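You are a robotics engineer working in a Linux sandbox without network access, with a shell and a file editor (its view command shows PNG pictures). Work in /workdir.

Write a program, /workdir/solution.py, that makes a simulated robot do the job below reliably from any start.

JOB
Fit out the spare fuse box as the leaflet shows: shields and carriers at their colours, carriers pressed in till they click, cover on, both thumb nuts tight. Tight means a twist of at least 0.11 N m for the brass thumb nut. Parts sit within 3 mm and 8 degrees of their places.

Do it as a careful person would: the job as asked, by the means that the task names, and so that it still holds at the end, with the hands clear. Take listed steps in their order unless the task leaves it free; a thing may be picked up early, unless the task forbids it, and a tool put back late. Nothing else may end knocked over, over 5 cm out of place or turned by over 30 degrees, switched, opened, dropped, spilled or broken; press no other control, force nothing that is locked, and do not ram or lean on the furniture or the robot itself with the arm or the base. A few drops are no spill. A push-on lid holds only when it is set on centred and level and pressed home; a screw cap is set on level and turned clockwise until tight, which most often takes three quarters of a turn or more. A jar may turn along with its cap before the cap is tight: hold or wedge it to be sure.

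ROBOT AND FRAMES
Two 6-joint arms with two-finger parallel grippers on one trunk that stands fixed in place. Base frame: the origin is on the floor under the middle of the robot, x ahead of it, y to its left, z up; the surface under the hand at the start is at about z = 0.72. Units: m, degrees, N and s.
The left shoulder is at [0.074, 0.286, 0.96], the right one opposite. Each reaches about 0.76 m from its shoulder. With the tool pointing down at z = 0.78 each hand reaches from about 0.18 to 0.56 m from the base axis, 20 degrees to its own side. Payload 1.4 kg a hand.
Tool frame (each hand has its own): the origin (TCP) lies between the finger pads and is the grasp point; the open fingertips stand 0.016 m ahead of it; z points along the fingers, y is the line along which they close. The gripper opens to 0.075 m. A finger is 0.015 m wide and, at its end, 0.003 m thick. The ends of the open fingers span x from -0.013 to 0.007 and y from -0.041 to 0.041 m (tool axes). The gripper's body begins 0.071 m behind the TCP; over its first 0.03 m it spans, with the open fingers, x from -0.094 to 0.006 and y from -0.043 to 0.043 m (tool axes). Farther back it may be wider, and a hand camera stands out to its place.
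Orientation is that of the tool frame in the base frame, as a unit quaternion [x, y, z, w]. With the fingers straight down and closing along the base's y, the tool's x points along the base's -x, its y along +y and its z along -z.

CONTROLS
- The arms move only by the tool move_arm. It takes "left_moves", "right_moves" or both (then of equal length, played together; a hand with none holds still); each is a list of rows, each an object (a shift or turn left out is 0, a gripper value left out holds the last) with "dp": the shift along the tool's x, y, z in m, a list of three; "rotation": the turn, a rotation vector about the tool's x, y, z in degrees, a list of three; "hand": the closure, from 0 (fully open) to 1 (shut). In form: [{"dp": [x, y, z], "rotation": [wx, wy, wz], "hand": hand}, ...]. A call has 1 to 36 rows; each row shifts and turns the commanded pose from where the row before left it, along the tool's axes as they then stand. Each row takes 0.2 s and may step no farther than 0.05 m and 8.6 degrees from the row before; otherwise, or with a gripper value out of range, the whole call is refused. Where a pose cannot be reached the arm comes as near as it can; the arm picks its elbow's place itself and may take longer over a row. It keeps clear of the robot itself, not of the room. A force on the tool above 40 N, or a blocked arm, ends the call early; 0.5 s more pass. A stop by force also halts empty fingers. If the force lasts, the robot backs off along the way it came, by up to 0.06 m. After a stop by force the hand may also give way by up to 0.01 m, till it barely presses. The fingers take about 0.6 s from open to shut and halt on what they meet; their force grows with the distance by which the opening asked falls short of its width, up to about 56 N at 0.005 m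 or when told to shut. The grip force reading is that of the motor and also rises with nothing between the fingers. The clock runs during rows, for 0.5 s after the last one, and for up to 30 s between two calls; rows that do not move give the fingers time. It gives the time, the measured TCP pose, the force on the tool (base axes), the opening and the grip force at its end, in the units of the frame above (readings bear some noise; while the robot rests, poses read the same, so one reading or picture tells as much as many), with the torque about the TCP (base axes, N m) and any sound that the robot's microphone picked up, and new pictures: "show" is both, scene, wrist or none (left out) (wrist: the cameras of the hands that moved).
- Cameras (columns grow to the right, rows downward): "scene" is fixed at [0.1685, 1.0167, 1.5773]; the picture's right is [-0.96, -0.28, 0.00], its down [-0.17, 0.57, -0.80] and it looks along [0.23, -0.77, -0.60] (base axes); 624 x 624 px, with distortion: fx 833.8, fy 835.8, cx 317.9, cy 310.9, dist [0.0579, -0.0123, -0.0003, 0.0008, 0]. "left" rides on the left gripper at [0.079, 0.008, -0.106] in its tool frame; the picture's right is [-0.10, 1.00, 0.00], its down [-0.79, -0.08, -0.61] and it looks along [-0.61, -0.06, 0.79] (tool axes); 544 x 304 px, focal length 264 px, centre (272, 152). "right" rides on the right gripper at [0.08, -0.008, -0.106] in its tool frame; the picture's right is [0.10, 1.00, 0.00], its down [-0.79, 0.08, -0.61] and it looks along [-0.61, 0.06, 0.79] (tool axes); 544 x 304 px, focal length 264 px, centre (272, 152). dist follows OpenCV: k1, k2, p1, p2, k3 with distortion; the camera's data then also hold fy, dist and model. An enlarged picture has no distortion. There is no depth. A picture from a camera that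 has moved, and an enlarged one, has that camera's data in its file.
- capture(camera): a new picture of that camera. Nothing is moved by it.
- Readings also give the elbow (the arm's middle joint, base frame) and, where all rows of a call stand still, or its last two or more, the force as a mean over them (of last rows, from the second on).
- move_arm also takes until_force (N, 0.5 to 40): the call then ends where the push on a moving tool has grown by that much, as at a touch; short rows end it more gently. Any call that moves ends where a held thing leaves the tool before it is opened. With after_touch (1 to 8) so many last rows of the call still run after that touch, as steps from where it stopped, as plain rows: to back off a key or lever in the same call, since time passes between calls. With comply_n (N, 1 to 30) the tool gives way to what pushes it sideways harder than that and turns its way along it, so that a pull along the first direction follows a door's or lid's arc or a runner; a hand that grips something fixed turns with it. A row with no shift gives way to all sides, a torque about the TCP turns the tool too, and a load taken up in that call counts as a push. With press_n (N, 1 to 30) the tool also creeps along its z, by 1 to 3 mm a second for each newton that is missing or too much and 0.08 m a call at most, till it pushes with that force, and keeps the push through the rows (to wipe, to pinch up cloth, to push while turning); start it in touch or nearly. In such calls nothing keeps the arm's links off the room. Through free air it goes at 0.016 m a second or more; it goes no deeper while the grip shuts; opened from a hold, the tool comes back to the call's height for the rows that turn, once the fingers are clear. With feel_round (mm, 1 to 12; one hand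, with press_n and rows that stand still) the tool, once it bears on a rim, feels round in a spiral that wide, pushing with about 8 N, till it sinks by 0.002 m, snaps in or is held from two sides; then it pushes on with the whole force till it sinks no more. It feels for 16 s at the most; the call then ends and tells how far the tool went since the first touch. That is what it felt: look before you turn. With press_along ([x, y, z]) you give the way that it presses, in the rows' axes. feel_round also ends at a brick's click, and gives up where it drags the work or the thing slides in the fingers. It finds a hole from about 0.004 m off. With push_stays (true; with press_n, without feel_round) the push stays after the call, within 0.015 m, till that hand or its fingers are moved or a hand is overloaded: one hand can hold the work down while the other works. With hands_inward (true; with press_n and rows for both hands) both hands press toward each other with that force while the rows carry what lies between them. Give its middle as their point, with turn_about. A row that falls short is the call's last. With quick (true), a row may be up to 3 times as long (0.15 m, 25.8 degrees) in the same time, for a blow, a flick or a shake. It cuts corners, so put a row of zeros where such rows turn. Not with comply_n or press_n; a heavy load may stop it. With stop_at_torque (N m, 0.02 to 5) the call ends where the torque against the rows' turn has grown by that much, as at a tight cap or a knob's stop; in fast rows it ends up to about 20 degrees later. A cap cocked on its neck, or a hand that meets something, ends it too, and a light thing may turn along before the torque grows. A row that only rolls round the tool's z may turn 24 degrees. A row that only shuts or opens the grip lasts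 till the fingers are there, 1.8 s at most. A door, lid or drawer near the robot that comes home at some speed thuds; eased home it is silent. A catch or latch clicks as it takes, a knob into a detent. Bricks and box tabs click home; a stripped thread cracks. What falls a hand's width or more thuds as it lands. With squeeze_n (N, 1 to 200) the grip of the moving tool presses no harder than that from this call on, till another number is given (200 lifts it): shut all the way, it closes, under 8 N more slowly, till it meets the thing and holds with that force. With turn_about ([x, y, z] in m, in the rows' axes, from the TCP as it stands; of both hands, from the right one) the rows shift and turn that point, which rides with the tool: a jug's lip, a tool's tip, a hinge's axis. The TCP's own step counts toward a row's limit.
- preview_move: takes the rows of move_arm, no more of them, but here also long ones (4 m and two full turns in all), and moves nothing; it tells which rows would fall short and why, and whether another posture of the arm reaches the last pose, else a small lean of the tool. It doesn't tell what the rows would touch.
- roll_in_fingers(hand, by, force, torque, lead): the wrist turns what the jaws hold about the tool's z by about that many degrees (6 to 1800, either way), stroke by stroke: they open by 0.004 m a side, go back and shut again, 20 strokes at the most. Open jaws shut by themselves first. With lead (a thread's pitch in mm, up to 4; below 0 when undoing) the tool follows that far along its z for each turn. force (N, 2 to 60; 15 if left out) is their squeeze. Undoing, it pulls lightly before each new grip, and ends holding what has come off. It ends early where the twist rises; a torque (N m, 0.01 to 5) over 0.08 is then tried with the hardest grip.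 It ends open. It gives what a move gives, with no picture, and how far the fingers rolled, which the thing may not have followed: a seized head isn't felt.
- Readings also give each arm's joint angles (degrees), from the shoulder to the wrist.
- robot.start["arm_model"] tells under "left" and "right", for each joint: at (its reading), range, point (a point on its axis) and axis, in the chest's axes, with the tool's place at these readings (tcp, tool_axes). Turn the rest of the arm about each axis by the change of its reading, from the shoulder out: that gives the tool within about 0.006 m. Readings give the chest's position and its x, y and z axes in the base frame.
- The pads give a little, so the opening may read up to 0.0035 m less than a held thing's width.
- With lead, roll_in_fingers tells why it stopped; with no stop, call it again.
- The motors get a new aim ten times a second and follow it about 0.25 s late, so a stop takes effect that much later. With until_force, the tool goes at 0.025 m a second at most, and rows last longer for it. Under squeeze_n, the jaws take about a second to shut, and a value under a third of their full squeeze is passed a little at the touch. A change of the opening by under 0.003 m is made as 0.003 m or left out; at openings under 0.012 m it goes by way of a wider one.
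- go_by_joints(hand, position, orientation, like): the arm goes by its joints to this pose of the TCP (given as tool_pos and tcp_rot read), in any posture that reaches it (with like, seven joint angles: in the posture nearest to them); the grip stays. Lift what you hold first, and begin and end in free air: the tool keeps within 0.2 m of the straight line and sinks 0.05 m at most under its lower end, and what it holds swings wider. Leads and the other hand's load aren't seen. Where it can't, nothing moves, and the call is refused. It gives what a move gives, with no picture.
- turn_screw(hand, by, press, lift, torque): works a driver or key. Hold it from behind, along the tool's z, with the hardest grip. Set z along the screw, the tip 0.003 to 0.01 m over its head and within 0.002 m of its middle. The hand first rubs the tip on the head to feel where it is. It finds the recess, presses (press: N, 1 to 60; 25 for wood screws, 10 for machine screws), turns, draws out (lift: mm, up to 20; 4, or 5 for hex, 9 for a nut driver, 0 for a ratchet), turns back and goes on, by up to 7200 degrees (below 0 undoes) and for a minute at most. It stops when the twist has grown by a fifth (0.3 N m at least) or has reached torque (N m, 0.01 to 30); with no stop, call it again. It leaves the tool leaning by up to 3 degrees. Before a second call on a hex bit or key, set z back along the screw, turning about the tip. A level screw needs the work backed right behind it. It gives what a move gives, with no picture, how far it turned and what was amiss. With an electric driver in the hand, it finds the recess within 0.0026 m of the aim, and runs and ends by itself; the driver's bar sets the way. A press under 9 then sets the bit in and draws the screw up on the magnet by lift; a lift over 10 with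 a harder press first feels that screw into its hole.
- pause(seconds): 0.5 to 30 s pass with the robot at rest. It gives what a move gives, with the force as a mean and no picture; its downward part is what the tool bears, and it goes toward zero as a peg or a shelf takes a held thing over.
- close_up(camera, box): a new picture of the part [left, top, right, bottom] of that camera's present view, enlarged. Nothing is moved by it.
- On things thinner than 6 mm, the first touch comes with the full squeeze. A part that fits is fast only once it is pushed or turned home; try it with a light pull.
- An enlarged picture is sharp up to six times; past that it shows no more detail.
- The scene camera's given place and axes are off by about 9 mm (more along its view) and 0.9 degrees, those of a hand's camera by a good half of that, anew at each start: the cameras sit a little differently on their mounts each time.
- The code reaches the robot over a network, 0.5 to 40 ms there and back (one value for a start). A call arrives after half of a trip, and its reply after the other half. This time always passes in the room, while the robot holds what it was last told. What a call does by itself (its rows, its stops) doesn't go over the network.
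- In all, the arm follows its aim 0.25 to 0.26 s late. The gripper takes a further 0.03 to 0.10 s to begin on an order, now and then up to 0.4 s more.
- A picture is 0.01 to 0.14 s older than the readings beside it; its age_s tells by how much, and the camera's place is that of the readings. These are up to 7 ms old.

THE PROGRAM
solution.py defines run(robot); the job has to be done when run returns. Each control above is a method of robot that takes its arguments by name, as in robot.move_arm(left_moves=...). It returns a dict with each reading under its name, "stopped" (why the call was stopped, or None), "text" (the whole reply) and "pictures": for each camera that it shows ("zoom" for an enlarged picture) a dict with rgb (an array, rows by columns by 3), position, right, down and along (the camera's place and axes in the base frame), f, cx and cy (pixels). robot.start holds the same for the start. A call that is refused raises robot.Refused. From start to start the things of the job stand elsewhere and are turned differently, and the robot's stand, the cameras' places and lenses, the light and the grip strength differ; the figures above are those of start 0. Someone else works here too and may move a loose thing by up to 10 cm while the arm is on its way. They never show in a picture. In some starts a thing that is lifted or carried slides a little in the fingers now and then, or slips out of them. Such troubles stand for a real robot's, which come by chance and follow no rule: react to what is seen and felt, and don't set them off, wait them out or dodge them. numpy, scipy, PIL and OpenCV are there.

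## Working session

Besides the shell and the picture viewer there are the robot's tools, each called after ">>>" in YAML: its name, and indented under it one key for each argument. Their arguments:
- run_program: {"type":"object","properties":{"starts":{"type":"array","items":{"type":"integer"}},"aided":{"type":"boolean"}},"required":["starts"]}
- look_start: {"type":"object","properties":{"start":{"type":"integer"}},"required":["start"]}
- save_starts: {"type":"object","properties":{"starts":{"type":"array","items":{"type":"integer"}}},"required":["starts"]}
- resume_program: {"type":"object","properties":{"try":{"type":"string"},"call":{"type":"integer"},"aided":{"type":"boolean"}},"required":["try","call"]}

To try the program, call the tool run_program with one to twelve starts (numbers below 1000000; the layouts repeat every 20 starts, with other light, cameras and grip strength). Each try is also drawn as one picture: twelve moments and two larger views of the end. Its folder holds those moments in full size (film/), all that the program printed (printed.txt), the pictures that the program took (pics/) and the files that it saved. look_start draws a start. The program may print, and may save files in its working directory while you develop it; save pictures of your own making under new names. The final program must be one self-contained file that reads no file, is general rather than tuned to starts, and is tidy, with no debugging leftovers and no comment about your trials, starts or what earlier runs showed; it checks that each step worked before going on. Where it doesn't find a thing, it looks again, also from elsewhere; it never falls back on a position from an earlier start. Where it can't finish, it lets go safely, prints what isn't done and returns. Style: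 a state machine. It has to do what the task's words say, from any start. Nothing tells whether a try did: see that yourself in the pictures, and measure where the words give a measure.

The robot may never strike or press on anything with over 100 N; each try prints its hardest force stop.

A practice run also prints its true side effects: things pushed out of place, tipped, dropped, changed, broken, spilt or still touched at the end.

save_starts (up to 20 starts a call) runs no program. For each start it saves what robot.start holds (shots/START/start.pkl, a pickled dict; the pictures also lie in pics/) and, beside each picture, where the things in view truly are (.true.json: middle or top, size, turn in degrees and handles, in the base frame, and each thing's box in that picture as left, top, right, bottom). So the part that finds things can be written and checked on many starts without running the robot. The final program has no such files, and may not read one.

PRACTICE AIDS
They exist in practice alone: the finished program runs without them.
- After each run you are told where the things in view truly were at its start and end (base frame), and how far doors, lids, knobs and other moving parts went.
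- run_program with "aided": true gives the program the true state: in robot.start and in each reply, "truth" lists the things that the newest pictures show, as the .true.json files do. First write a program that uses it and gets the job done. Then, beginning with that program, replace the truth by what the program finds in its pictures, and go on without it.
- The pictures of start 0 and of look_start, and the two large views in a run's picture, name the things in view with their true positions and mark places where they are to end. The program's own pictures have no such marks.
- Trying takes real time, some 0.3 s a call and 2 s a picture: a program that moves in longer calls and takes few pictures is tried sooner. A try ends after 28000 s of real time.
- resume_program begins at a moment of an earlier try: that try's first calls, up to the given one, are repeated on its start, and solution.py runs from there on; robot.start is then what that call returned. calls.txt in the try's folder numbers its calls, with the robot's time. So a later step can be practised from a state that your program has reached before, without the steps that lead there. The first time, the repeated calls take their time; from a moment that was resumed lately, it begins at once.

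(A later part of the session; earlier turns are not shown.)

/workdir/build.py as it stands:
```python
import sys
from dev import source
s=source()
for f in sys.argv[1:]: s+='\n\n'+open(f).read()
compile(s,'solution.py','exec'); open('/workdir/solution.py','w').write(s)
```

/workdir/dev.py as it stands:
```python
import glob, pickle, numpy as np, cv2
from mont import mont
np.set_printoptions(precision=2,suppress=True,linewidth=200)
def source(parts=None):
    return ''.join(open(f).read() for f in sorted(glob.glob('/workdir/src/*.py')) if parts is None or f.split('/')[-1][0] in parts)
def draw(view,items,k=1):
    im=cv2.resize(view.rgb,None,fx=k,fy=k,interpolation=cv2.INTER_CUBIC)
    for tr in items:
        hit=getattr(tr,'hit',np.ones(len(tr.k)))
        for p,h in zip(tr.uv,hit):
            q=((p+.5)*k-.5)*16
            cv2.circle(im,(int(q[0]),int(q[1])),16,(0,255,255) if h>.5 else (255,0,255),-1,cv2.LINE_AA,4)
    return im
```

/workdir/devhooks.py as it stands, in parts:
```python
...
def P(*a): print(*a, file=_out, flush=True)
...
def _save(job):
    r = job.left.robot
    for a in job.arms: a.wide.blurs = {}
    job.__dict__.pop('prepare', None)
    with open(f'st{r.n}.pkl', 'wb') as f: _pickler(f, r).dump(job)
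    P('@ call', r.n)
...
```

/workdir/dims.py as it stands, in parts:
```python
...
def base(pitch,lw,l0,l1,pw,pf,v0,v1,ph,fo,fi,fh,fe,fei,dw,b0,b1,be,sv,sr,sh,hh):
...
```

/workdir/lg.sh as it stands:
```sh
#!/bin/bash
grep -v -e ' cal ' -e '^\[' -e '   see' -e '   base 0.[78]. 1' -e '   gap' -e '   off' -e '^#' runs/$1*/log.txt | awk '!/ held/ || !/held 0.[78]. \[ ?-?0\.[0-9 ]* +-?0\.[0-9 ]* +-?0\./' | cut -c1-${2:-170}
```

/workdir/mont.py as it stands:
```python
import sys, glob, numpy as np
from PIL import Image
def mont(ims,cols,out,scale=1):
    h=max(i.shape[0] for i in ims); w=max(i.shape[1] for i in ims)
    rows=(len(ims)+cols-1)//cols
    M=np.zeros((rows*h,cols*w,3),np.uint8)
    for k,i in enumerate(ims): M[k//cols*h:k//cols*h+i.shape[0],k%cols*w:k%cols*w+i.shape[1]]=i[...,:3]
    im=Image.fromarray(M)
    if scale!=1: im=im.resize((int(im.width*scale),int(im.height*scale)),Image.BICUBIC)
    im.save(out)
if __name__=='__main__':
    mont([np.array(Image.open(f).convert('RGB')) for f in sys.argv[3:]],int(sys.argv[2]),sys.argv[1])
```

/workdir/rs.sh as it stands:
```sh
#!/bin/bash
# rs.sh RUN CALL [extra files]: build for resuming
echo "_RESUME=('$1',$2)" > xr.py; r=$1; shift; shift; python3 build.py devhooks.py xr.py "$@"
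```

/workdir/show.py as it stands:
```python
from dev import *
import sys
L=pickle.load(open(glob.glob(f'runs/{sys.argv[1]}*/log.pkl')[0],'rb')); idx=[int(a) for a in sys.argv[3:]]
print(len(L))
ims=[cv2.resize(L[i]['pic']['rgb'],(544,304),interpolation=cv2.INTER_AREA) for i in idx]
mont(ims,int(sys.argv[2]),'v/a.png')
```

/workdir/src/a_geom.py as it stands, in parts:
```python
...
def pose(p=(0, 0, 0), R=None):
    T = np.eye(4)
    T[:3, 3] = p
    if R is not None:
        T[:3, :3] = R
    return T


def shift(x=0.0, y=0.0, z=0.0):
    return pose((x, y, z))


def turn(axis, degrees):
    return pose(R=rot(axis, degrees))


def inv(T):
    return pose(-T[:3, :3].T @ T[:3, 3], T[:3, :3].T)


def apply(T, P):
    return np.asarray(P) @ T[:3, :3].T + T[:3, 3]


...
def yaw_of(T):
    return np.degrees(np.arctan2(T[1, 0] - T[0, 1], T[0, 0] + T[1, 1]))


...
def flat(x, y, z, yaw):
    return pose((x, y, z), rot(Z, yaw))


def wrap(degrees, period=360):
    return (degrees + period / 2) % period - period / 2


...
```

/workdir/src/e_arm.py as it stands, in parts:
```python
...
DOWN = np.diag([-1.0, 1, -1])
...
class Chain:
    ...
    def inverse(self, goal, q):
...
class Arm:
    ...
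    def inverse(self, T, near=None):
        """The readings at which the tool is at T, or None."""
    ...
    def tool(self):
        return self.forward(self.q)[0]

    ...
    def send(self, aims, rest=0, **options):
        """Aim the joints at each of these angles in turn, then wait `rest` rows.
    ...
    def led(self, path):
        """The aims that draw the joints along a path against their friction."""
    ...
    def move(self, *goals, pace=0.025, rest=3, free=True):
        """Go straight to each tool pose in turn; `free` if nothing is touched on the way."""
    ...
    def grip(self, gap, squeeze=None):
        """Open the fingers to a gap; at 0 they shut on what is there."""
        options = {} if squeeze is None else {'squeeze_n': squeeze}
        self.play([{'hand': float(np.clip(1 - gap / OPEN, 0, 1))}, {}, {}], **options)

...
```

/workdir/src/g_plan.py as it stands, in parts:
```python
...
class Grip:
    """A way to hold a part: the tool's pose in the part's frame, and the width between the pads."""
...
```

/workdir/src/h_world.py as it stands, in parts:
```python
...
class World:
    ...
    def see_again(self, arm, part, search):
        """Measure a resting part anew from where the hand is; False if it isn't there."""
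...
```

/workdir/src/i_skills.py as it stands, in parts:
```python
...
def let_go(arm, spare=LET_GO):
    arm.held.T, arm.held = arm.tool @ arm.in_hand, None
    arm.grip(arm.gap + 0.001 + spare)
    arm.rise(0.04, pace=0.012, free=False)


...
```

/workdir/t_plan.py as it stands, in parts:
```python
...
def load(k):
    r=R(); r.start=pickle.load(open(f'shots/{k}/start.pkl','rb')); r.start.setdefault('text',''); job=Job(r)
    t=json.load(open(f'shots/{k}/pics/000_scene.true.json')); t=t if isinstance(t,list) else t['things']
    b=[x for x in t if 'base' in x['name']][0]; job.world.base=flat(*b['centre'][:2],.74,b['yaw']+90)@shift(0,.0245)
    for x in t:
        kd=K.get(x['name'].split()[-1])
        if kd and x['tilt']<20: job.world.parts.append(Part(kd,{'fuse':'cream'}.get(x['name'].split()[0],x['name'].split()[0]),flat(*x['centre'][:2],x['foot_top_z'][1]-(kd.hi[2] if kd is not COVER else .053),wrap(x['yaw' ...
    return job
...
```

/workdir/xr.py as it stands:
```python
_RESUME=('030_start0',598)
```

```bash
cd /workdir && grep -v -e '   base' -e '   held' -e '   see' runs/033_start0/log.txt | cut -c1-130; cat runs/033_start0/printed.txt
```

```text
   end 70 69.8 [1.67 1.21 0.79] M -0.02 lag [-0.15 -1.57  0.69 -0.63 -0.82  1.01] 0.0181
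  at [0.28 0.31 5.53] in hand [ 0.4  -0.27 17.89] base [449.84 -17.19 738.17] -4.4
== stroke 0
@ call 601
   end 20 20.4 [-0.87 -0.49 -1.12] M 0.05 lag [ 0.36  1.42 -1.34  0.51  1.02 -0.86] 0.0178
   end -30 -29.8 [ 1.42 -1.44  0.83] M 0.02 lag [ 0.54 -1.38  0.54 -0.49  1.46 -0.44] 0.0178
   end -80 -79.6 [ 1.08 -1.47  1.16] M 0.01 lag [ 0.54 -1.42  0.84 -0.81  1.45 -0.67] 0.0178
   end -130 -129.4 [1.26 0.76 0.8 ] M 0.05 lag [-0.02 -1.54  0.99 -1.1  -0.34 -0.87] 0.0178
   end 70 69.7 [ 0.61 -3.21  2.54] M -0.06 lag [ 0.01 -1.63  0.67 -0.35 -0.5   0.61] 0.0297
  at [ 0.47 -0.07  6.11] in hand [-0.58  2.36 21.67] base [449.46 -17.43 738.22] -4.5
== stroke 1
@ call 612
   end 20 20.4 [-1.68 -0.05 -1.43] M 0.03 lag [ 0.28  1.04 -0.73 -0.21  0.79 -0.98] 0.0192
   end -30 -29.7 [-0.38  0.25 -0.82] M 0.04 lag [ 0.32  1.2  -0.82  0.09  0.66 -0.84] 0.0192
   end -80 -79.5 [1.28 0.62 0.85] M 0.04 lag [ 0.41 -1.59  0.89 -0.96  0.51 -1.  ] 0.0192
   end -130 -129.3 [2.13 1.55 0.68] M 0.07 lag [ 0.03 -1.49  0.76 -0.75  0.03 -0.89] 0.0192
   end 70 69.8 [ 0.08 -3.47  3.5 ] M -0.03 lag [-0.04 -1.48  0.64 -0.49 -0.49  0.55] 0.03
  at [0.36 0.32 4.36] in hand [-0.54  2.98 24.66] base [449.33 -17.72 738.29] -4.6
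== stroke 2
@ call 623
   end 20 20.3 [-0.92  0.09 -1.5 ] M 0.06 lag [ 0.23  1.28 -1.13  0.29  0.54 -0.94] 0.0186
   end -30 -29.7 [-0.11  0.04 -1.02] M 0.02 lag [ 0.3   1.16 -0.78  0.14  0.61 -0.88] 0.0186
   end -80 -79.6 [1.67 0.11 0.57] M 0.06 lag [ 0.31 -1.44  0.54 -0.51  0.34 -0.92] 0.0184
   end -130 -129.3 [2.48 2.04 0.35] M 0.02 lag [-0.05 -1.6   0.82 -0.75  0.33 -1.01] 0.0181
   end 70 69.7 [ 1.2  -1.67  3.05] M -0.05 lag [-0.41 -1.52  0.62 -0.37 -0.57  0.82] 0.03
  at [0.81 0.04 4.92] in hand [ 0.66  2.76 21.75] base [450.52 -16.3  738.2 ] -4.5
== stroke 3
@ call 634
   end 20 20.2 [-1.23 -1.19 -1.37] M 0.03 lag [ 0.12  1.33 -1.2   0.41  0.67 -0.94] 0.0189
   end -30 -29.7 [-0.6  -0.68 -0.96] M 0.05 lag [ 0.32  1.16 -0.77  0.11  0.93 -0.9 ] 0.0189
   end -80 -79.6 [ 1.33 -0.76  0.98] M 0.06 lag [ 0.33 -1.66  1.09 -1.    0.66 -0.98] 0.0189
   end -130 -129.2 [3.1  1.82 0.91] M 0.05 lag [-0.01 -1.45  0.69 -0.51  0.38 -1.06] 0.0181
   end 70 69.9 [ 0.61 -1.37  2.14] M 0.0 lag [-0.37 -1.62  0.55 -0.39 -0.49  0.65] 0.03
  at [0.69 0.1  3.85] in hand [ 2.2   2.69 23.33] base [450.68 -16.38 737.92] -4.5
== stroke 4
@ call 645
   end 20 20.3 [-1.35 -0.95 -1.15] M 0.1 lag [ 0.17  1.17 -0.87  0.04  0.72 -1.04] 0.0192
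   end -30 -29.5 [-0.71 -0.88 -0.6 ] M 0.07 lag [ 0.23  1.22 -0.79  0.1   0.74 -1.1 ] 0.0192
   end -80 -79.5 [ 1.11 -0.99  1.13] M 0.03 lag [ 0.21 -1.37  0.57 -0.54  0.44 -1.18] 0.0192
   end -130 -129.2 [2.16 0.88 0.91] M 0.05 lag [-0.1  -1.55  0.91 -0.79  0.57 -1.18] 0.0192
   end 70 69.8 [ 0.14 -1.51  2.21] M -0.01 lag [-0.4  -1.71  0.74 -0.65 -0.46  0.72] 0.03
  at [ 1.02 -0.15  3.9 ] in hand [ 0.41  1.73 22.15] base [451.04 -16.21 738.17] -4.6
== stroke 5
@ call 656
   end 20 20.4 [-1.1  -1.48 -1.23] M 0.04 lag [ 0.14  1.3  -1.11  0.35  0.77 -1.08] 0.0186
   end -30 -29.7 [ 0.17 -1.35 -0.84] M 0.08 lag [ 0.23  1.2  -0.77 -0.83  0.78 -0.89] 0.0184
   end -80 -79.7 [ 0.79 -1.9   0.72] M 0.04 lag [ 0.27 -1.5   0.78 -0.7  -0.38 -0.88] 0.0181
   end -130 -129.3 [ 1.7  -0.12  0.29] M 0.03 lag [-0.07 -1.26  0.29 -0.1  -0.32 -1.06] 0.0181
   end 70 69.5 [ 0.43 -1.48  2.3 ] M -0.06 lag [ 0.04 -1.63  0.69 -0.53  0.39  0.88] 0.03
  at [0.68 0.01 2.38] in hand [ 0.59  2.61 22.86] base [450.04 -16.81 738.11] -4.8
== stroke 6
@ call 667
   end 20 20.4 [-0.94 -0.7  -1.36] M 0.02 lag [ 0.23  1.09 -0.76  0.01  0.11 -0.99] 0.0192
   end -30 -29.9 [ 0.72 -0.78 -0.56] M 0.05 lag [ 0.23  1.01 -0.37 -0.02  0.58 -0.78] 0.0192
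   end -80 -79.8 [ 1.   -1.17  0.75] M 0.06 lag [ 0.28 -1.45  0.65 -0.63  0.06 -0.78] 0.0192
   end -130 -129.2 [1.75 0.73 0.74] M 0.06 lag [-0.13 -1.58  0.91 -0.85  0.6  -1.17] 0.0189
   end 70 69.6 [-0.36 -3.62  2.88] M -0.04 lag [-0.08 -1.54  0.6  -0.43 -0.48  0.72] 0.03
  at [1.02 0.06 2.45] in hand [-1.18  2.1  22.62] base [449.86 -17.68 738.29] -5.0
== stroke 7
@ call 678
   end 20 20.2 [-1.13 -0.75 -1.07] M 0.08 lag [ 0.22  0.84 -0.26 -0.48  0.14 -0.84] 0.0189
   end -30 -29.5 [-0.49  0.61 -0.86] M 0.06 lag [ 0.34  1.09 -0.64 -0.13  0.59 -0.99] 0.0189
   end -80 -79.6 [1.46 0.07 0.66] M 0.05 lag [ 0.34 -1.44  0.58 -0.59  0.45 -0.94] 0.0189
   end -130 -129.2 [2.41 1.98 0.19] M 0.04 lag [-0.07 -1.58  0.73 -0.63  0.34 -1.15] 0.0186
   end 70 70.0 [ 0.68 -1.58  1.99] M -0.05 lag [-0.4  -1.68  0.63 -0.44 -0.51  0.54] 0.0297
  at [0.69 0.28 1.06] in hand [ 0.31  2.66 22.59] base [451.1  -16.4  738.07] -4.8
== stroke 8
@ call 689
   end 20 20.3 [-2.16 -1.7  -1.22] M 0.02 lag [ 0.1   0.91 -0.44 -0.42  0.14 -1.07] 0.0181
   end -30 -29.6 [-0.7  -1.26 -0.86] M 0.02 lag [ 0.27  1.39 -1.14  0.45  0.96 -0.95] 0.0181
   end -80 -79.4 [ 0.66 -1.14  0.75] M 0.06 lag [ 0.31 -1.6   0.92 -0.9   0.8  -1.14] 0.0181
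   end -130 -129.2 [1.73 0.74 0.57] M 0.05 lag [-0.01 -1.3   0.42 -0.36  0.9  -1.08] 0.0181
   end 70 70.0 [ 0.57 -1.73  2.16] M -0.04 lag [-0.43 -1.7   0.71 -0.55 -0.51  0.55] 0.03
  at [1.29 0.06 1.08] in hand [ 0.36  2.24 21.63] base [451.06 -16.41 738.22] -4.9
== stroke 9
@ call 700
   end 20 20.2 [-1.63 -1.88 -1.14] M 0.04 lag [ 0.18  1.23 -1.01  0.22  0.36 -0.86] 0.0192
   end -30 -29.6 [-0.4  -1.38 -0.63] M 0.02 lag [ 0.23  1.29 -0.91  0.3   0.84 -1.07] 0.0192
   end -80 -79.8 [ 1.22 -1.45  0.93] M 0.05 lag [ 0.31 -1.42  0.66 -0.59  0.85 -0.79] 0.0192
   end -130 -129.2 [1.68 0.49 0.78] M 0.05 lag [-0.06 -1.42  0.68 -0.62  0.85 -1.16] 0.0189
   end 70 69.8 [ 0.94 -1.56  2.29] M -0.01 lag [-0.38 -1.59  0.54 -0.29 -0.5   0.74] 0.03
  at [ 0.03 -0.96  2.61] in hand [ 1.31  2.74 20.62] base [451.79 -16.35 738.29] -4.9
== stroke 10
@ call 711
   end 20 20.2 [-1.73 -0.43 -1.54] M 0.06 lag [ 0.17  1.24 -1.07  0.14  0.64 -0.94] 0.0186
   end -30 -29.5 [-1.    0.14 -0.9 ] M 0.06 lag [ 0.37  1.32 -1.05  0.18  0.87 -0.96] 0.0186
   end -80 -79.5 [1.21 0.21 0.74] M 0.02 lag [ 0.31 -1.5   0.68 -0.72  0.36 -1.09] 0.0186
   end -130 -128.9 [2.29 1.37 0.34] M 0.16 lag [ 0.09 -1.46  0.65 -0.5  -0.42 -1.25] 0.0192
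   end 70 69.7 [ 1.29 -0.22  2.21] M -0.01 lag [-0.36 -1.58  0.57 -0.36 -0.22  0.9 ] 0.03
  at [ 1.08 -0.29  0.57] in hand [ 1.89  2.59 23.5 ] base [451.49 -16.15 737.98] -5.0
== stroke 11
@ call 722
   end 20 20.9 [ 2.3  -0.21 -1.41] M 0.15 lag [ 0.44  1.14 -0.79  0.54  0.03 -1.32] 0.0178
Traceback (most recent call last):
  File "solution.py", line 1799, in run
    try: _prep(job); job.run()
         ~~~~~^^^^^
  File "solution.py", line 1832, in _prep
    if to is not None: look(); break
                       ~~~~^^
  File "solution.py", line 1821, in look
    if arm.held: world.see_held(arm,near); part.T=arm.tool@arm.in_hand
                 ~~~~~~~~~~~~~~^^^^^^^^^^
  File "solution.py", line 1286, in see_held
    raise Setback(f'the {part} is not seen in the fingers')
<run_path>.Setback: the brass nut is not seen in the fingers
```

```bash
cd /workdir && python3 show.py 033 3 -7 -6 -5 -3 -2 -1; grep -e '   base' -e '   held' -e '   see' runs/033_start0/log.txt | tail -12; grep -i -n -e heard -e click runs/033_start0/*.txt | head
```

```text
37
   base 0.84 1 207 [-0.11 -0.88  0.18 -0.15  0.02 -0.19]
   see brass nut 0.71 [-0.72  1.84 -0.54  0.55 -0.83 -0.02]
   base 0.84 1 206 [ 1.12  1.38 -0.24  0.08 -0.04  0.16]
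   see brass nut 0.71 [ 2.63 -1.62 -1.67  0.51 -0.21  0.02]
   base 0.84 1 203 [-0.03 -0.02  0.15 -0.06  0.04 -0.05]
   see brass nut 0.72 [-1.7   0.54 -0.45  0.23 -0.88 -0.38]
   base 0.85 1 203 [ 0.72  0.13  0.06 -0.1  -0.07 -0.04]
   see brass nut 0.69 [ 3.09  0.15  0.63  0.53  0.67 -0.  ]
   base 0.84 1 200 [-0.32  0.17 -0.3   0.16  0.05 -0.09]
   see brass nut 0.70 [-1.61 -0.45 -2.27 -0.17 -0.29 -0.27]
   base 0.76 1 218 [-2.54 -3.06 -1.02 -0.24  0.57 -0.55]
   held 0.44 [ 0.51  0.34  1.32 -3.34  0.03 -0.  ]
```

View /workdir/v/a.png

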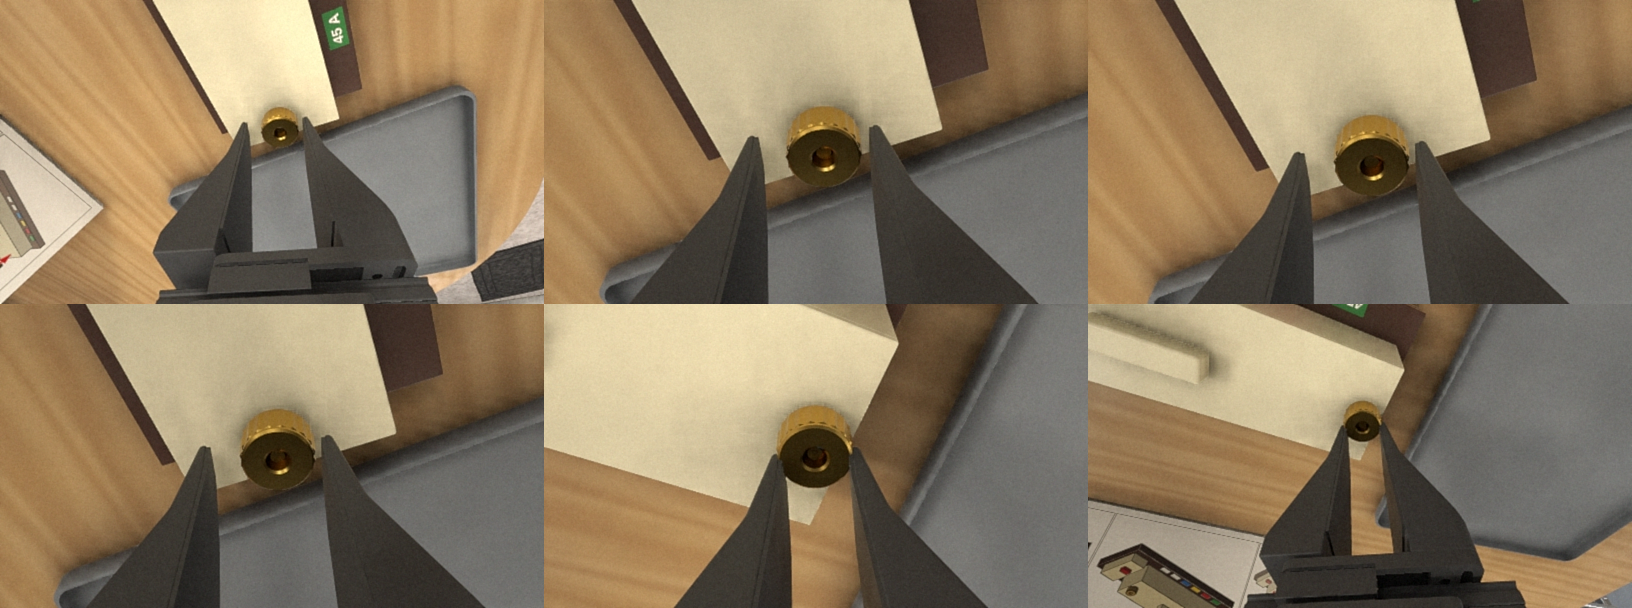

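```bash
cd /workdir && cat > x2.py <<'E'
def _prep(job):
    arm,world,place=job.arm,job.world,job.goal; part=arm.held
    def stroke(axis,G,to,dz=0,**opt):
        y=yaw_of(axis@G@pose(R=DOWN)); now=yaw_of(arm.tool@pose(R=DOWN))
        path=[arm.q]
        for a in np.linspace(now,to,int(abs(to-now)/6)+2)[1:]:
            path.append(arm.inverse(shift(z=dz)@axis@turn(Z,a-y)@G,path[-1]))
        try: arm.send(arm.led(np.array(path)),3,**opt)
        except Setback as e: P('stop',e); return True
        finally: P('   end',to,'%.1f'%yaw_of(arm.tool@pose(R=DOWN)),(arm.tool@inv(G))[:3,3]*1000-axis[:3,3]*1000,'M',arm.reply['left_moment'][2],'lag',(arm.aim-arm.q),arm.gap, truth())
    def truth():
        r=arm.robot.capture(camera='left')
        t=r['truth']
        if not hasattr(job,'shown'): job.shown=1; P(t)
        return [(o.get('turn_deg',o.get('turn')),o.get('middle')) for o in (t if isinstance(t,list) else sum([v for v in t.values()],[])) if 'nut' in o['name'] or 'base' in o['name']]
    part.T=arm.tool@arm.in_hand; arm.held=None
    arm.grip(0.03)
    G=Grip(part,0,0).T
    for k in range(3):
        world.see_again(arm,part,4); axis=pose(part.T[:3,3],world.base[:3,:3]); goal=axis@turn(Z,70-yaw_of(axis@G@pose(R=DOWN)))@G@shift(z=.0012)
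        P('off',(inv(goal)@arm.tool)[:3,3]*1000)
        if k<2: arm.move(goal)
    arm.grip(0,50); arm.held=part; arm.in_hand=inv(arm.tool)@part.T; arm.in_hand[1,3]=0; P(arm.reply['left_grasp_force'])
    axis=pose((arm.tool@arm.in_hand)[:3,3],world.base[:3,:3]); G=inv(axis)@arm.tool
    n=0
    for to in (20,-30,-80,*range(-90,-140,-5)):
        stroke(axis,G,to,-.002)
    _save(job)
    let_go(arm,0.01); P(truth())
    job.prepare=lambda:None
E
./rs.sh 033_start0 711 x2.py
```

```text
(no output)
```

>>> resume_program:
  try: "033_start0"
  call: 711
  aided: true

```text
start 0: the program ran to its end; ended at 1161 s after 36 calls; force stops 0; side effects: none; picture: runs/034_start0/film.png
truly, at the start (base frame, m): six-way fuse base middle [0.458, -0.039, 0.755], turned -93.0 degrees; green fuse shield middle [0.462, 0.261, 0.73], turned -15.0 degrees; red fuse shield middle [0.384, 0.347, 0.73], turned -89.0 degrees; yellow fuse shield middle [0.473, 0.208, 0.73], turned -89.0 degrees; blue fuse shield middle [0.387, 0.207, 0.73], turned -89.0 degrees; white fuse shield middle [0.47, 0.348, 0.73], turned -89.0 degrees; white fuse shield middle [0.385, 0.277, 0.73], turned -89.0 degrees; fuse cover middle [0.565, 0.28, 0.75], turned -89.0 degrees; green fuse carrier middle [0.396, -0.405, 0.745], turned -90.0 degrees; red fuse carrier middle [0.482, -0.265, 0.745], turned -90.0 degrees; yellow fuse carrier middle [0.396, -0.265, 0.745], turned -90.0 degrees; blue fuse carrier middle [0.482, -0.335, 0.745], turned -90.0 degrees; white fuse carrier middle [0.396, -0.335, 0.745], turned -90.0 degrees; white fuse carrier middle [0.482, -0.405, 0.745], turned -90.0 degrees; brass thumb nut middle [0.539, -0.269, 0.73], turned -51.0 degrees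; brass thumb nut middle [0.568, -0.375, 0.73], turned -90.0 degrees
truly, at the end (base frame, m): six-way fuse base middle [0.46, -0.039, 0.755], turned -94.0 degrees; fuse cover middle [0.461, -0.015, 0.766], turned -93.0 degrees; brass thumb nut middle [0.539, -0.269, 0.73], turned -51.0 degrees; brass thumb nut middle [0.468, 0.092, 0.787], turned -98.0 degrees; fuse shield tray middle [0.477, 0.279, 0.728], turned -89.0 degrees; fuse carrier tray middle [0.488, -0.335, 0.731], turned -90.0 degrees; fuse box leaflet middle [0.783, -0.07, 0.853], turned -93.0 degrees
```

```bash
cd /workdir && grep -v -e '   base' -e '   held' -e '   see' runs/034_start0/log.txt | cut -c1-600; cat runs/034_start0/printed.txt
```

```text
off [-0.6  -0.27 -4.53]
off [-1.54 -1.25 -1.72]
off [-2.19 -1.73 -0.42]
44.0
[{'name': 'six-way fuse base', 'centre': [0.46, -0.039, 0.755], 'size': [0.3, 0.11, 0.07], 'yaw': -94.0, 'tilt': 0, 'foot_top_z': [0.72, 0.79]}, {'name': 'fuse cover', 'centre': [0.461, -0.015, 0.766], 'size': [0.234, 0.064, 0.053], 'yaw': -93.0, 'tilt': 0, 'foot_top_z': [0.74, 0.793]}, {'name': 'brass thumb nut', 'centre': [0.539, -0.269, 0.73], 'size': [0.02, 0.02, 0.012], 'yaw': -51.0, 'tilt': 0, 'foot_top_z': [0.724, 0.736]}, {'name': 'brass thumb nut', 'centre': [0.468, 0.092, 0.787], 'size': [0.02, 0.02, 0.012], 'yaw': 53.0, 'tilt': 0, 'foot_top_z': [0.781, 0.793]}, {'name': 'fuse shield
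   end 20 20.5 [-0.86  1.13 -0.36] M 0.07 lag [ 0.4   1.29 -1.    0.05  0.04 -0.93] 0.0181 [(None, None), (None, None), (None, None)]
   end -30 -29.7 [0.29 2.81 0.15] M 0.04 lag [ 0.49  1.04 -0.42 -0.41  0.3  -0.73] 0.0178 [(None, None), (None, None), (None, None)]
   end -80 -79.5 [2.62 3.31 1.66] M 0.07 lag [ 0.62 -1.58  0.86 -0.98  0.11 -0.79] 0.0175 [(None, None), (None, None), (None, None)]
   end -90 -89.2 [2.85 3.47 1.72] M 0.06 lag [ 0.63 -1.69  1.07 -1.11  0.04 -1.06] 0.0175 [(None, None), (None, None), (None, None)]
   end -95 -94.3 [2.5  2.91 1.44] M 0.07 lag [ 0.63 -1.74  1.13 -1.16 -1.05 -0.98] 0.0175 [(None, None), (None, None), (None, None)]
   end -100 -99.2 [2.6  2.91 1.53] M 0.06 lag [ 0.68 -1.62  0.96 -0.99 -0.94 -0.94] 0.0175 [(None, None), (None, None), (None, None)]
   end -105 -103.8 [2.73 2.9  1.5 ] M 0.15 lag [ 0.7  -1.54  0.83 -0.77 -0.94 -1.34] 0.0175 [(None, None), (None, None), (None, None)]
   end -110 -108.6 [2.86 2.96 1.58] M 0.24 lag [ 0.73 -1.44  0.67 -0.55 -0.91 -1.57] 0.0175 [(None, None), (None, None), (None, None)]
   end -115 -112.7 [2.93 2.91 1.62] M 0.27 lag [ 0.73 -1.62  1.02 -0.73 -0.93 -2.45] 0.0175 [(None, None), (None, None), (None, None)]
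   end -120 -117.6 [3.01 2.85 1.56] M 0.35 lag [ 0.74 -1.75  1.25 -0.9  -0.89 -2.57] 0.0175 [(None, None), (None, None), (None, None)]
   end -125 -122.0 [3.08 2.81 1.45] M 0.41 lag [ 0.76 -1.73  1.2  -0.72 -0.8  -3.12] 0.0178 [(None, None), (None, None), (None, None)]
   end -130 -126.9 [3.28 2.99 1.61] M 0.48 lag [ 0.7  -1.5   0.79 -0.27 -0.24 -3.23] 0.0178 [(None, None), (None, None), (None, None)]
   end -135 -132.2 [3.39 3.17 1.33] M 0.46 lag [ 0.17 -1.57  0.88 -0.4  -0.79 -2.89] 0.0184 [(None, None), (None, None), (None, None)]
@ call 744
[(None, None), (None, None), (None, None)]
# <lambda> 1161.1
```

```bash
cd /workdir && tail -28 runs/030_start0/solution.py; ./lg.sh 030 | tail -22; cat t_plan.py; cat t_rack.py; nproc
```

```text
def set_nut(arm, world, place):
    arm.travel(world.base @ place.seat @ shift(z=0.018) @ inv(arm.in_hand))
    P('in hand',arm.in_hand[:3,3]*1000)
    def meas(t):
        E = world.measure(arm, place.seat)
        P('  nut',t, E[:3, 3] / MM, np.degrees(rotvec(E[:3, :3]))); return E[:2,3]/MM, E[2,3]/MM
    at = lambda p, height: world.base @ place.seat @ pose(np.r_[p, height] * MM)
    meas('high')
    arm.hover(at((0, 0), 12)); meas('hover')
    arm.lead(at((0,0),5.5)); m,z=meas('down')
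    pull=4; way=unit(-m)
    for k in range(12):
        if z<8: break
        if m@way>1: way=unit(-m); pull=max(4,pull-3)
        elif norm(m)>1.2: way=unit(-m)
        arm.lead(at(way*pull, 5.5), pace=0.001); m,z=meas((way*pull).round(1)); pull+=2
    arm.lead(at(m,4)); m,z=meas('relax')
    arm.lead(at(m,0)); m,z=meas('deeper')
    arm.lead(at(m,4)); m,z=meas('relax')
    _save(JOB)
    for k,(by,tq) in enumerate(((360,0.2),(1800,0.2),(1800,0.2))):
        r=arm.robot.roll_in_fingers(hand=arm.side,by=by,force=15,torque=tq,lead=1.0); arm.read(r)
        P([l for l in r['text'].splitlines() if not l.startswith(('right','chest'))], [k for k in r if not k.startswith(('left','right','chest'))])
        part=arm.held; part.T=arm.tool@arm.in_hand; near=arm.look(apply(inv(arm.mount), (0, 0, 0.022))); world.see_base(arm,[arm.look(),near]); world.see_again(arm,part,6)
        P('  at',untwist(inv(world.base@place.seat)@part.T)/spread(1,1), (inv(world.base@place.seat)@arm.tool)[:3,3]*1000)
def _prep(job): global JOB; JOB=job
@ call 559
== brass nut -> brass nut left 1.3 30 0 0
   held 0.81 [ 1.11  0.46 -0.01 -0.04 -1.22  0.  ]
in hand [-0.46 -0.16 17.37]
  nut high [ 5.12  0.42 20.97] [0.12 0.38 0.07]
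  nut hover [ 1.87  1.58 12.91] [-0.05  0.01  0.2 ]
  nut down [2.96 1.12 9.86] [-0.2  -0.02  0.19]
  nut [-3.7 -1.4] [2.08 0.35 9.84] [-0.14 -1.03  0.1 ]
  nut [-5.9 -1. ] [0.   0.39 6.91] [-0.4  -3.1   0.03]
  nut relax [-0.24  0.57  6.53] [-0.45  1.62 -0.38]
  nut deeper [0.09 0.39 6.76] [-0.64 -3.06  0.39]
  nut relax [-0.23  0.49  6.6 ] [-0.63  1.41 -0.39]
@ call 598
   base 0.73 2 468 [ 1.87  0.35  3.04 -0.41 -0.37 -0.6 ]
  at [   3.44    5.55   -0.17   -8.5     3.97 -159.  ] [ 5.1   5.19 16.81]
   base 0.74 2 489 [ 0.85  1.19 -1.08  0.39  0.19  0.03]
  at [   8.29    7.36   -0.37   -7.39    2.25 -174.06] [ 9.55  7.19 16.64]
   base 0.73 2 399 [ 0.25 -2.47  0.13 -0.   -0.54  0.16]
  at [  10.76    6.52   -2.4    -5.8     0.07 -112.03] [11.71  7.23 14.62]
from dev import *
import json,time,sys
LOG=[]
def P(*a): LOG.append(a)
exec(source())
K={'shield':SHIELD,'carrier':CARRIER,'cover':COVER,'nut':NUT}
class R: pass
def load(k):
    r=R(); r.start=pickle.load(open(f'shots/{k}/start.pkl','rb')); r.start.setdefault('text',''); job=Job(r)
    t=json.load(open(f'shots/{k}/pics/000_scene.true.json')); t=t if isinstance(t,list) else t['things']
    b=[x for x in t if 'base' in x['name']][0]; job.world.base=flat(*b['centre'][:2],.74,b['yaw']+90)@shift(0,.0245)
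    for x in t:
        kd=K.get(x['name'].split()[-1])
        if kd and x['tilt']<20: job.world.parts.append(Part(kd,{'fuse':'cream'}.get(x['name'].split()[0],x['name'].split()[0]),flat(*x['centre'][:2],x['foot_top_z'][1]-(kd.hi[2] if kd is not COVER else .053),wrap(x['yaw']+90,180))))
    return job
if __name__=='__main__':
  for k in map(int,sys.argv[1:]):
    job=load(k); out=[]; t0=time.time(); last=None
    while True:
        try: st=job.choose()
        except Setback as e: out.append('--'); job.place.done=True; continue
        if st==job.finish: break
        if job.place.kind is not last: out.append('|'); last=job.place.kind
        if st==job.search: out.append('?'); job.place.done=True; continue
        pl=job.plan; out.append(f'{pl.arm.side[0]}{"e" if pl.grip.width>.03 else ""}{pl.grip.lean}:{pl.cost:.0f}'+('>' if job.goal is not job.place else ''))
        pl.part.T=job.world.base@job.goal.seat; pl.part.place=job.goal; job.place.done=job.goal is job.place
    print(k,job.world.base[:2,3],' '.join(out),f'{time.time()-t0:.0f}s')
from dims import *
exec(source('def'))
def rack(w,l,h,s0,s1):
    s=Shape(3)
    s.box((-w,-l,-h),(w,l,0),outline=False,without=((2,-1),))
    for sg in(-1,1):
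        s.line((sg*s0,-l+8,0),(sg*s0,l-8,0),sg*X,Z,sign=-1); s.line((sg*s1,-l+8,0),(sg*s1,l-8,0),-sg*X,Z,sign=-1)
    return s.done()
par=dict(w=24,l=95,h=19,s0=12,s1=16); obs=[]; ims=[]
for d in ('runs/012_start26','runs/012_start12','runs/012_start7','runs/012_start4'):
    L=[l for l in pickle.load(open(d+'/log.pkl','rb')) if l.get('tag')]
    l=L[4]; v=View(l['pic']); H=[s.moved(inv(l['mount']),.5*MM) for s in hand_solids(l['gap'])]
    ps=[p for p in find_parts(v,l['camera'],H) if p.kind is CARRIER and not p.lying]
    for p in ps:
        if p.colour=='white':
            best=max((Fit([v],rack(**par),inv(l['camera'])@p.T@shift(y=k*.07),spread(3,1.5),H,reach=4) for k in(-1,0,1)),key=lambda f:f.score)
            print(d,best.score,(inv(p.T)@l['camera']@best.T)[:3,3]*1000); obs.append([v,best.T])
par=fitdims(rack,par,['w','l','s0','s1'],obs,rounds=(6,4,3,2,1,1,.5))
mont([draw(o[0],Fit([o[0]],rack(**par),o[1],spread(1,1),reach=.5).traces,2)[:360,250:950] for o in obs[:4]],2,'v/a.png')
2
```

```bash
cd /workdir && cat > t.py <<'E'
from dev import *
import json
exec(source('a'))
for k in range(20):
    t=json.load(open(f'shots/{k}/pics/000_scene.true.json')); t=t if isinstance(t,list) else t['things']
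    tr=[x for x in t if 'carrier tray' in x['name']][0]; T=flat(*tr['centre'][:2],0,wrap(tr['yaw']+90,180))
    print(k,tr['centre'][:2],round(wrap(tr['yaw']+90,180)),tr['size'][:2] if k==0 else '',' '.join(f"{x['name'][:2]}({p[0]:.0f},{p[1]:.0f}{','+str(round(wrap(x['yaw']-tr['yaw'],360)))+' t'+str(x['tilt']) if x['tilt']>5 else ''})" for x in t if x['name'].split()[-1] in('carrier','nut') for p in [apply(inv(T),x['centre'])*1000]))
for k in (0,1,2,3,4):
    t=json.load(open(f'shots/{k}/pics/000_scene.true.json')); t=t if isinstance(t,list) else t['things']
    tr=[x for x in t if 'shield tray' in x['name']][0]; T=flat(*tr['centre'][:2],0,wrap(tr['yaw']+90,180))
    print(k,tr['centre'][:2],tr['size'],' '.join(f"{x['name'][:2]}({p[0]:.0f},{p[1]:.0f})" for x in t if x['name'].split()[-1] in('shield','cover') for p in [apply(inv(T),x['centre'])*1000]))
E
python3 t.py; ls runs/012_start4/pics | head -30
```

```text
000_left.json
000_left.png
000_right.json
000_right.png
000_scene.json
000_scene.png
007_left.json
007_left.png
008_zoom.json
008_zoom.png
011_left.json
011_left.png
013_left.json
013_left.png
016_left.json
016_left.png
018_left.json
018_left.png
021_left.json
021_left.png
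024_left.json
024_left.png
026_left.json
026_left.png
029_left.json
029_left.png
031_left.json
031_left.png
034_left.json
034_left.pngTraceback (most recent call last):
  File "/workdir/t.py", line 6, in <module>
    tr=[x for x in t if 'carrier tray' in x['name']][0]; T=flat(*tr['centre'][:2],0,wrap(tr['yaw']+90,180))
       ~~~~~~~~~~~~~~~~~~~~~~~~~~~~~~~~~~~~~~~~~~~~~^^^
IndexError: list index out of range
```

```bash
cd /workdir && cat > t.py <<'E'
from dev import *
import json
exec(source('a'))
for k in range(20):
    t=json.load(open(f'shots/{k}/pics/000_scene.true.json')); t=t if isinstance(t,list) else t['things']
    if k==0: print([(x['name'],x['size']) for x in t][-6:])
    cs=[x for x in t if 'carrier' in x['name'] and x['tilt']<5 and abs(x['centre'][2]-.745)<.002]
    if not cs: continue
    yaw=np.median([wrap(x['yaw']+90,180) for x in cs]); Q=np.array([apply(inv(flat(0,0,0,yaw)),x['centre']) for x in cs])
    T=flat(0,0,0,yaw)@shift(Q[:,0].min(),(Q[:,1].max()+Q[:,1].min())/2)
    print(k,T[:2,3],yaw,' '.join(f"{x['name'][:2]}({p[0]:.0f},{p[1]:.0f}{','+str(round(wrap(x['yaw']+90-yaw,360)))+' t'+str(x['tilt']) if x['tilt']>5 else ''})" for x in t if x['name'].split()[-1] in('carrier','nut') for p in [apply(inv(T),x['centre'])*1000]))
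E
python3 t.py; cat > t1.py <<'E'
from dev import *
ims=[]
for d in ('runs/012_start4','runs/012_start12'):
    L=[l for l in pickle.load(open(d+'/log.pkl','rb')) if l.get('tag')]
    ims+=[L[i]['pic']['rgb'] for i in (0,4,5)]
mont(ims,3,'v/a.png')
E
python3 t1.py
```

```text
[('yellow fuse carrier', [0.02, 0.044, 0.04]), ('blue fuse carrier', [0.02, 0.044, 0.04]), ('white fuse carrier', [0.02, 0.044, 0.04]), ('white fuse carrier', [0.02, 0.044, 0.04]), ('brass thumb nut', [0.02, 0.02, 0.012]), ('brass thumb nut', [0.02, 0.02, 0.012])]
0 [ 0.4  -0.34] 0.0 gr(0,-70) re(86,70) ye(0,70) bl(86,0) wh(0,0) wh(86,-70) br(143,66) br(172,-40)
1 [ 0.4  -0.18] 0.0 gr(0,-70) re(86,70) ye(0,70) bl(86,0) wh(0,0) wh(86,-70) br(175,16) br(172,-40)
2 [ 0.4  -0.28] 0.0 gr(0,-70) re(86,70) ye(0,70) bl(86,0) wh(0,0) wh(86,-70) br(154,37) br(172,-17)
3 [ 0.4  -0.28] 0.0 gr(0,-70) re(86,70) ye(0,70) bl(86,0) wh(0,0) wh(86,-70) br(178,69) br(172,-40)
4 [ 0.34 -0.32] -2.0 gr(1,-70) re(86,70) ye(-0,70) bl(138,-10,139 t90) wh(0,-0) wh(87,-70) br(183,30) br(173,-39)
5 [ 0.4  -0.28] 0.0 gr(0,-70) re(86,70) ye(0,70) bl(86,0) wh(0,0) wh(86,-70) br(172,40) br(172,-40)
6 [ 0.4  -0.29] 3.0 gr(0,-70) re(87,70) ye(1,70) bl(131,-18,91 t90) wh(0,-0) wh(86,-70) br(165,75) br(172,-40)
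7 [ 0.45 -0.23] 0.0 gr(0,-70) re(86,70) ye(0,70) bl(86,0) wh(0,0) wh(86,-70) br(172,40) br(172,-40)
8 [ 0.39 -0.2 ] 6.0 gr(0,-69) re(86,70) ye(1,70) bl(86,-0) wh(0,-0) wh(85,-70) br(172,40) br(172,-40)
9 [ 0.4  -0.23] 0.0 gr(0,-70) re(86,70) ye(0,70) bl(86,0) wh(0,0) wh(86,-70) br(172,40) br(172,-40)
10 [ 0.4  -0.34] 0.0 gr(0,-70) re(86,70) ye(0,70) bl(137,22,-81 t90) wh(0,0) wh(86,-70) br(177,69) br(172,-40)
11 [ 0.45 -0.24] 4.0 gr(0,-70) re(87,70) ye(1,71) bl(87,-1) wh(1,0) wh(86,-71) br(136,70) br(172,-41)
12 [ 0.4  -0.18] 2.0 gr(-0,-70) re(87,70) ye(1,70) bl(115,-10) wh(0,0) wh(86,-70) br(173,40) br(172,-40)
13 [ 0.4  -0.18] 0.0 gr(0,-70) re(86,70) ye(0,70) bl(132,1,-91 t90) wh(0,0) wh(86,-70) br(149,63) br(172,-40)
14 [ 0.34 -0.12] -5.0 gr(0,-70) re(86,69) ye(1,70) bl(137,-16,58 t90) wh(0,-0) wh(86,-70) br(172,40) br(183,-36)
15 [ 0.4  -0.18] 0.0 gr(0,-70) re(86,70) ye(0,70) bl(86,0) wh(0,0) wh(86,-70) br(172,40) br(172,-40)
16 [ 0.4  -0.28] 0.0 gr(0,-70) re(86,70) ye(0,70) bl(86,0) wh(0,0) wh(86,-70) br(172,40) br(172,-40)
17 [ 0.4  -0.28] 0.0 gr(0,-70) re(86,70) ye(0,70) bl(86,0) wh(0,0) wh(86,-70) br(166,64) br(172,-40)
18 [ 0.4  -0.23] 0.0 gr(0,-70) re(86,70) ye(0,70) bl(86,0) wh(0,0) wh(86,-70) br(164,17) br(172,-40)
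19 [ 0.4  -0.28] 0.0 gr(0,-70) re(86,70) ye(0,70) bl(86,0) wh(0,0) wh(86,-70) br(163,46) br(172,-40)
```

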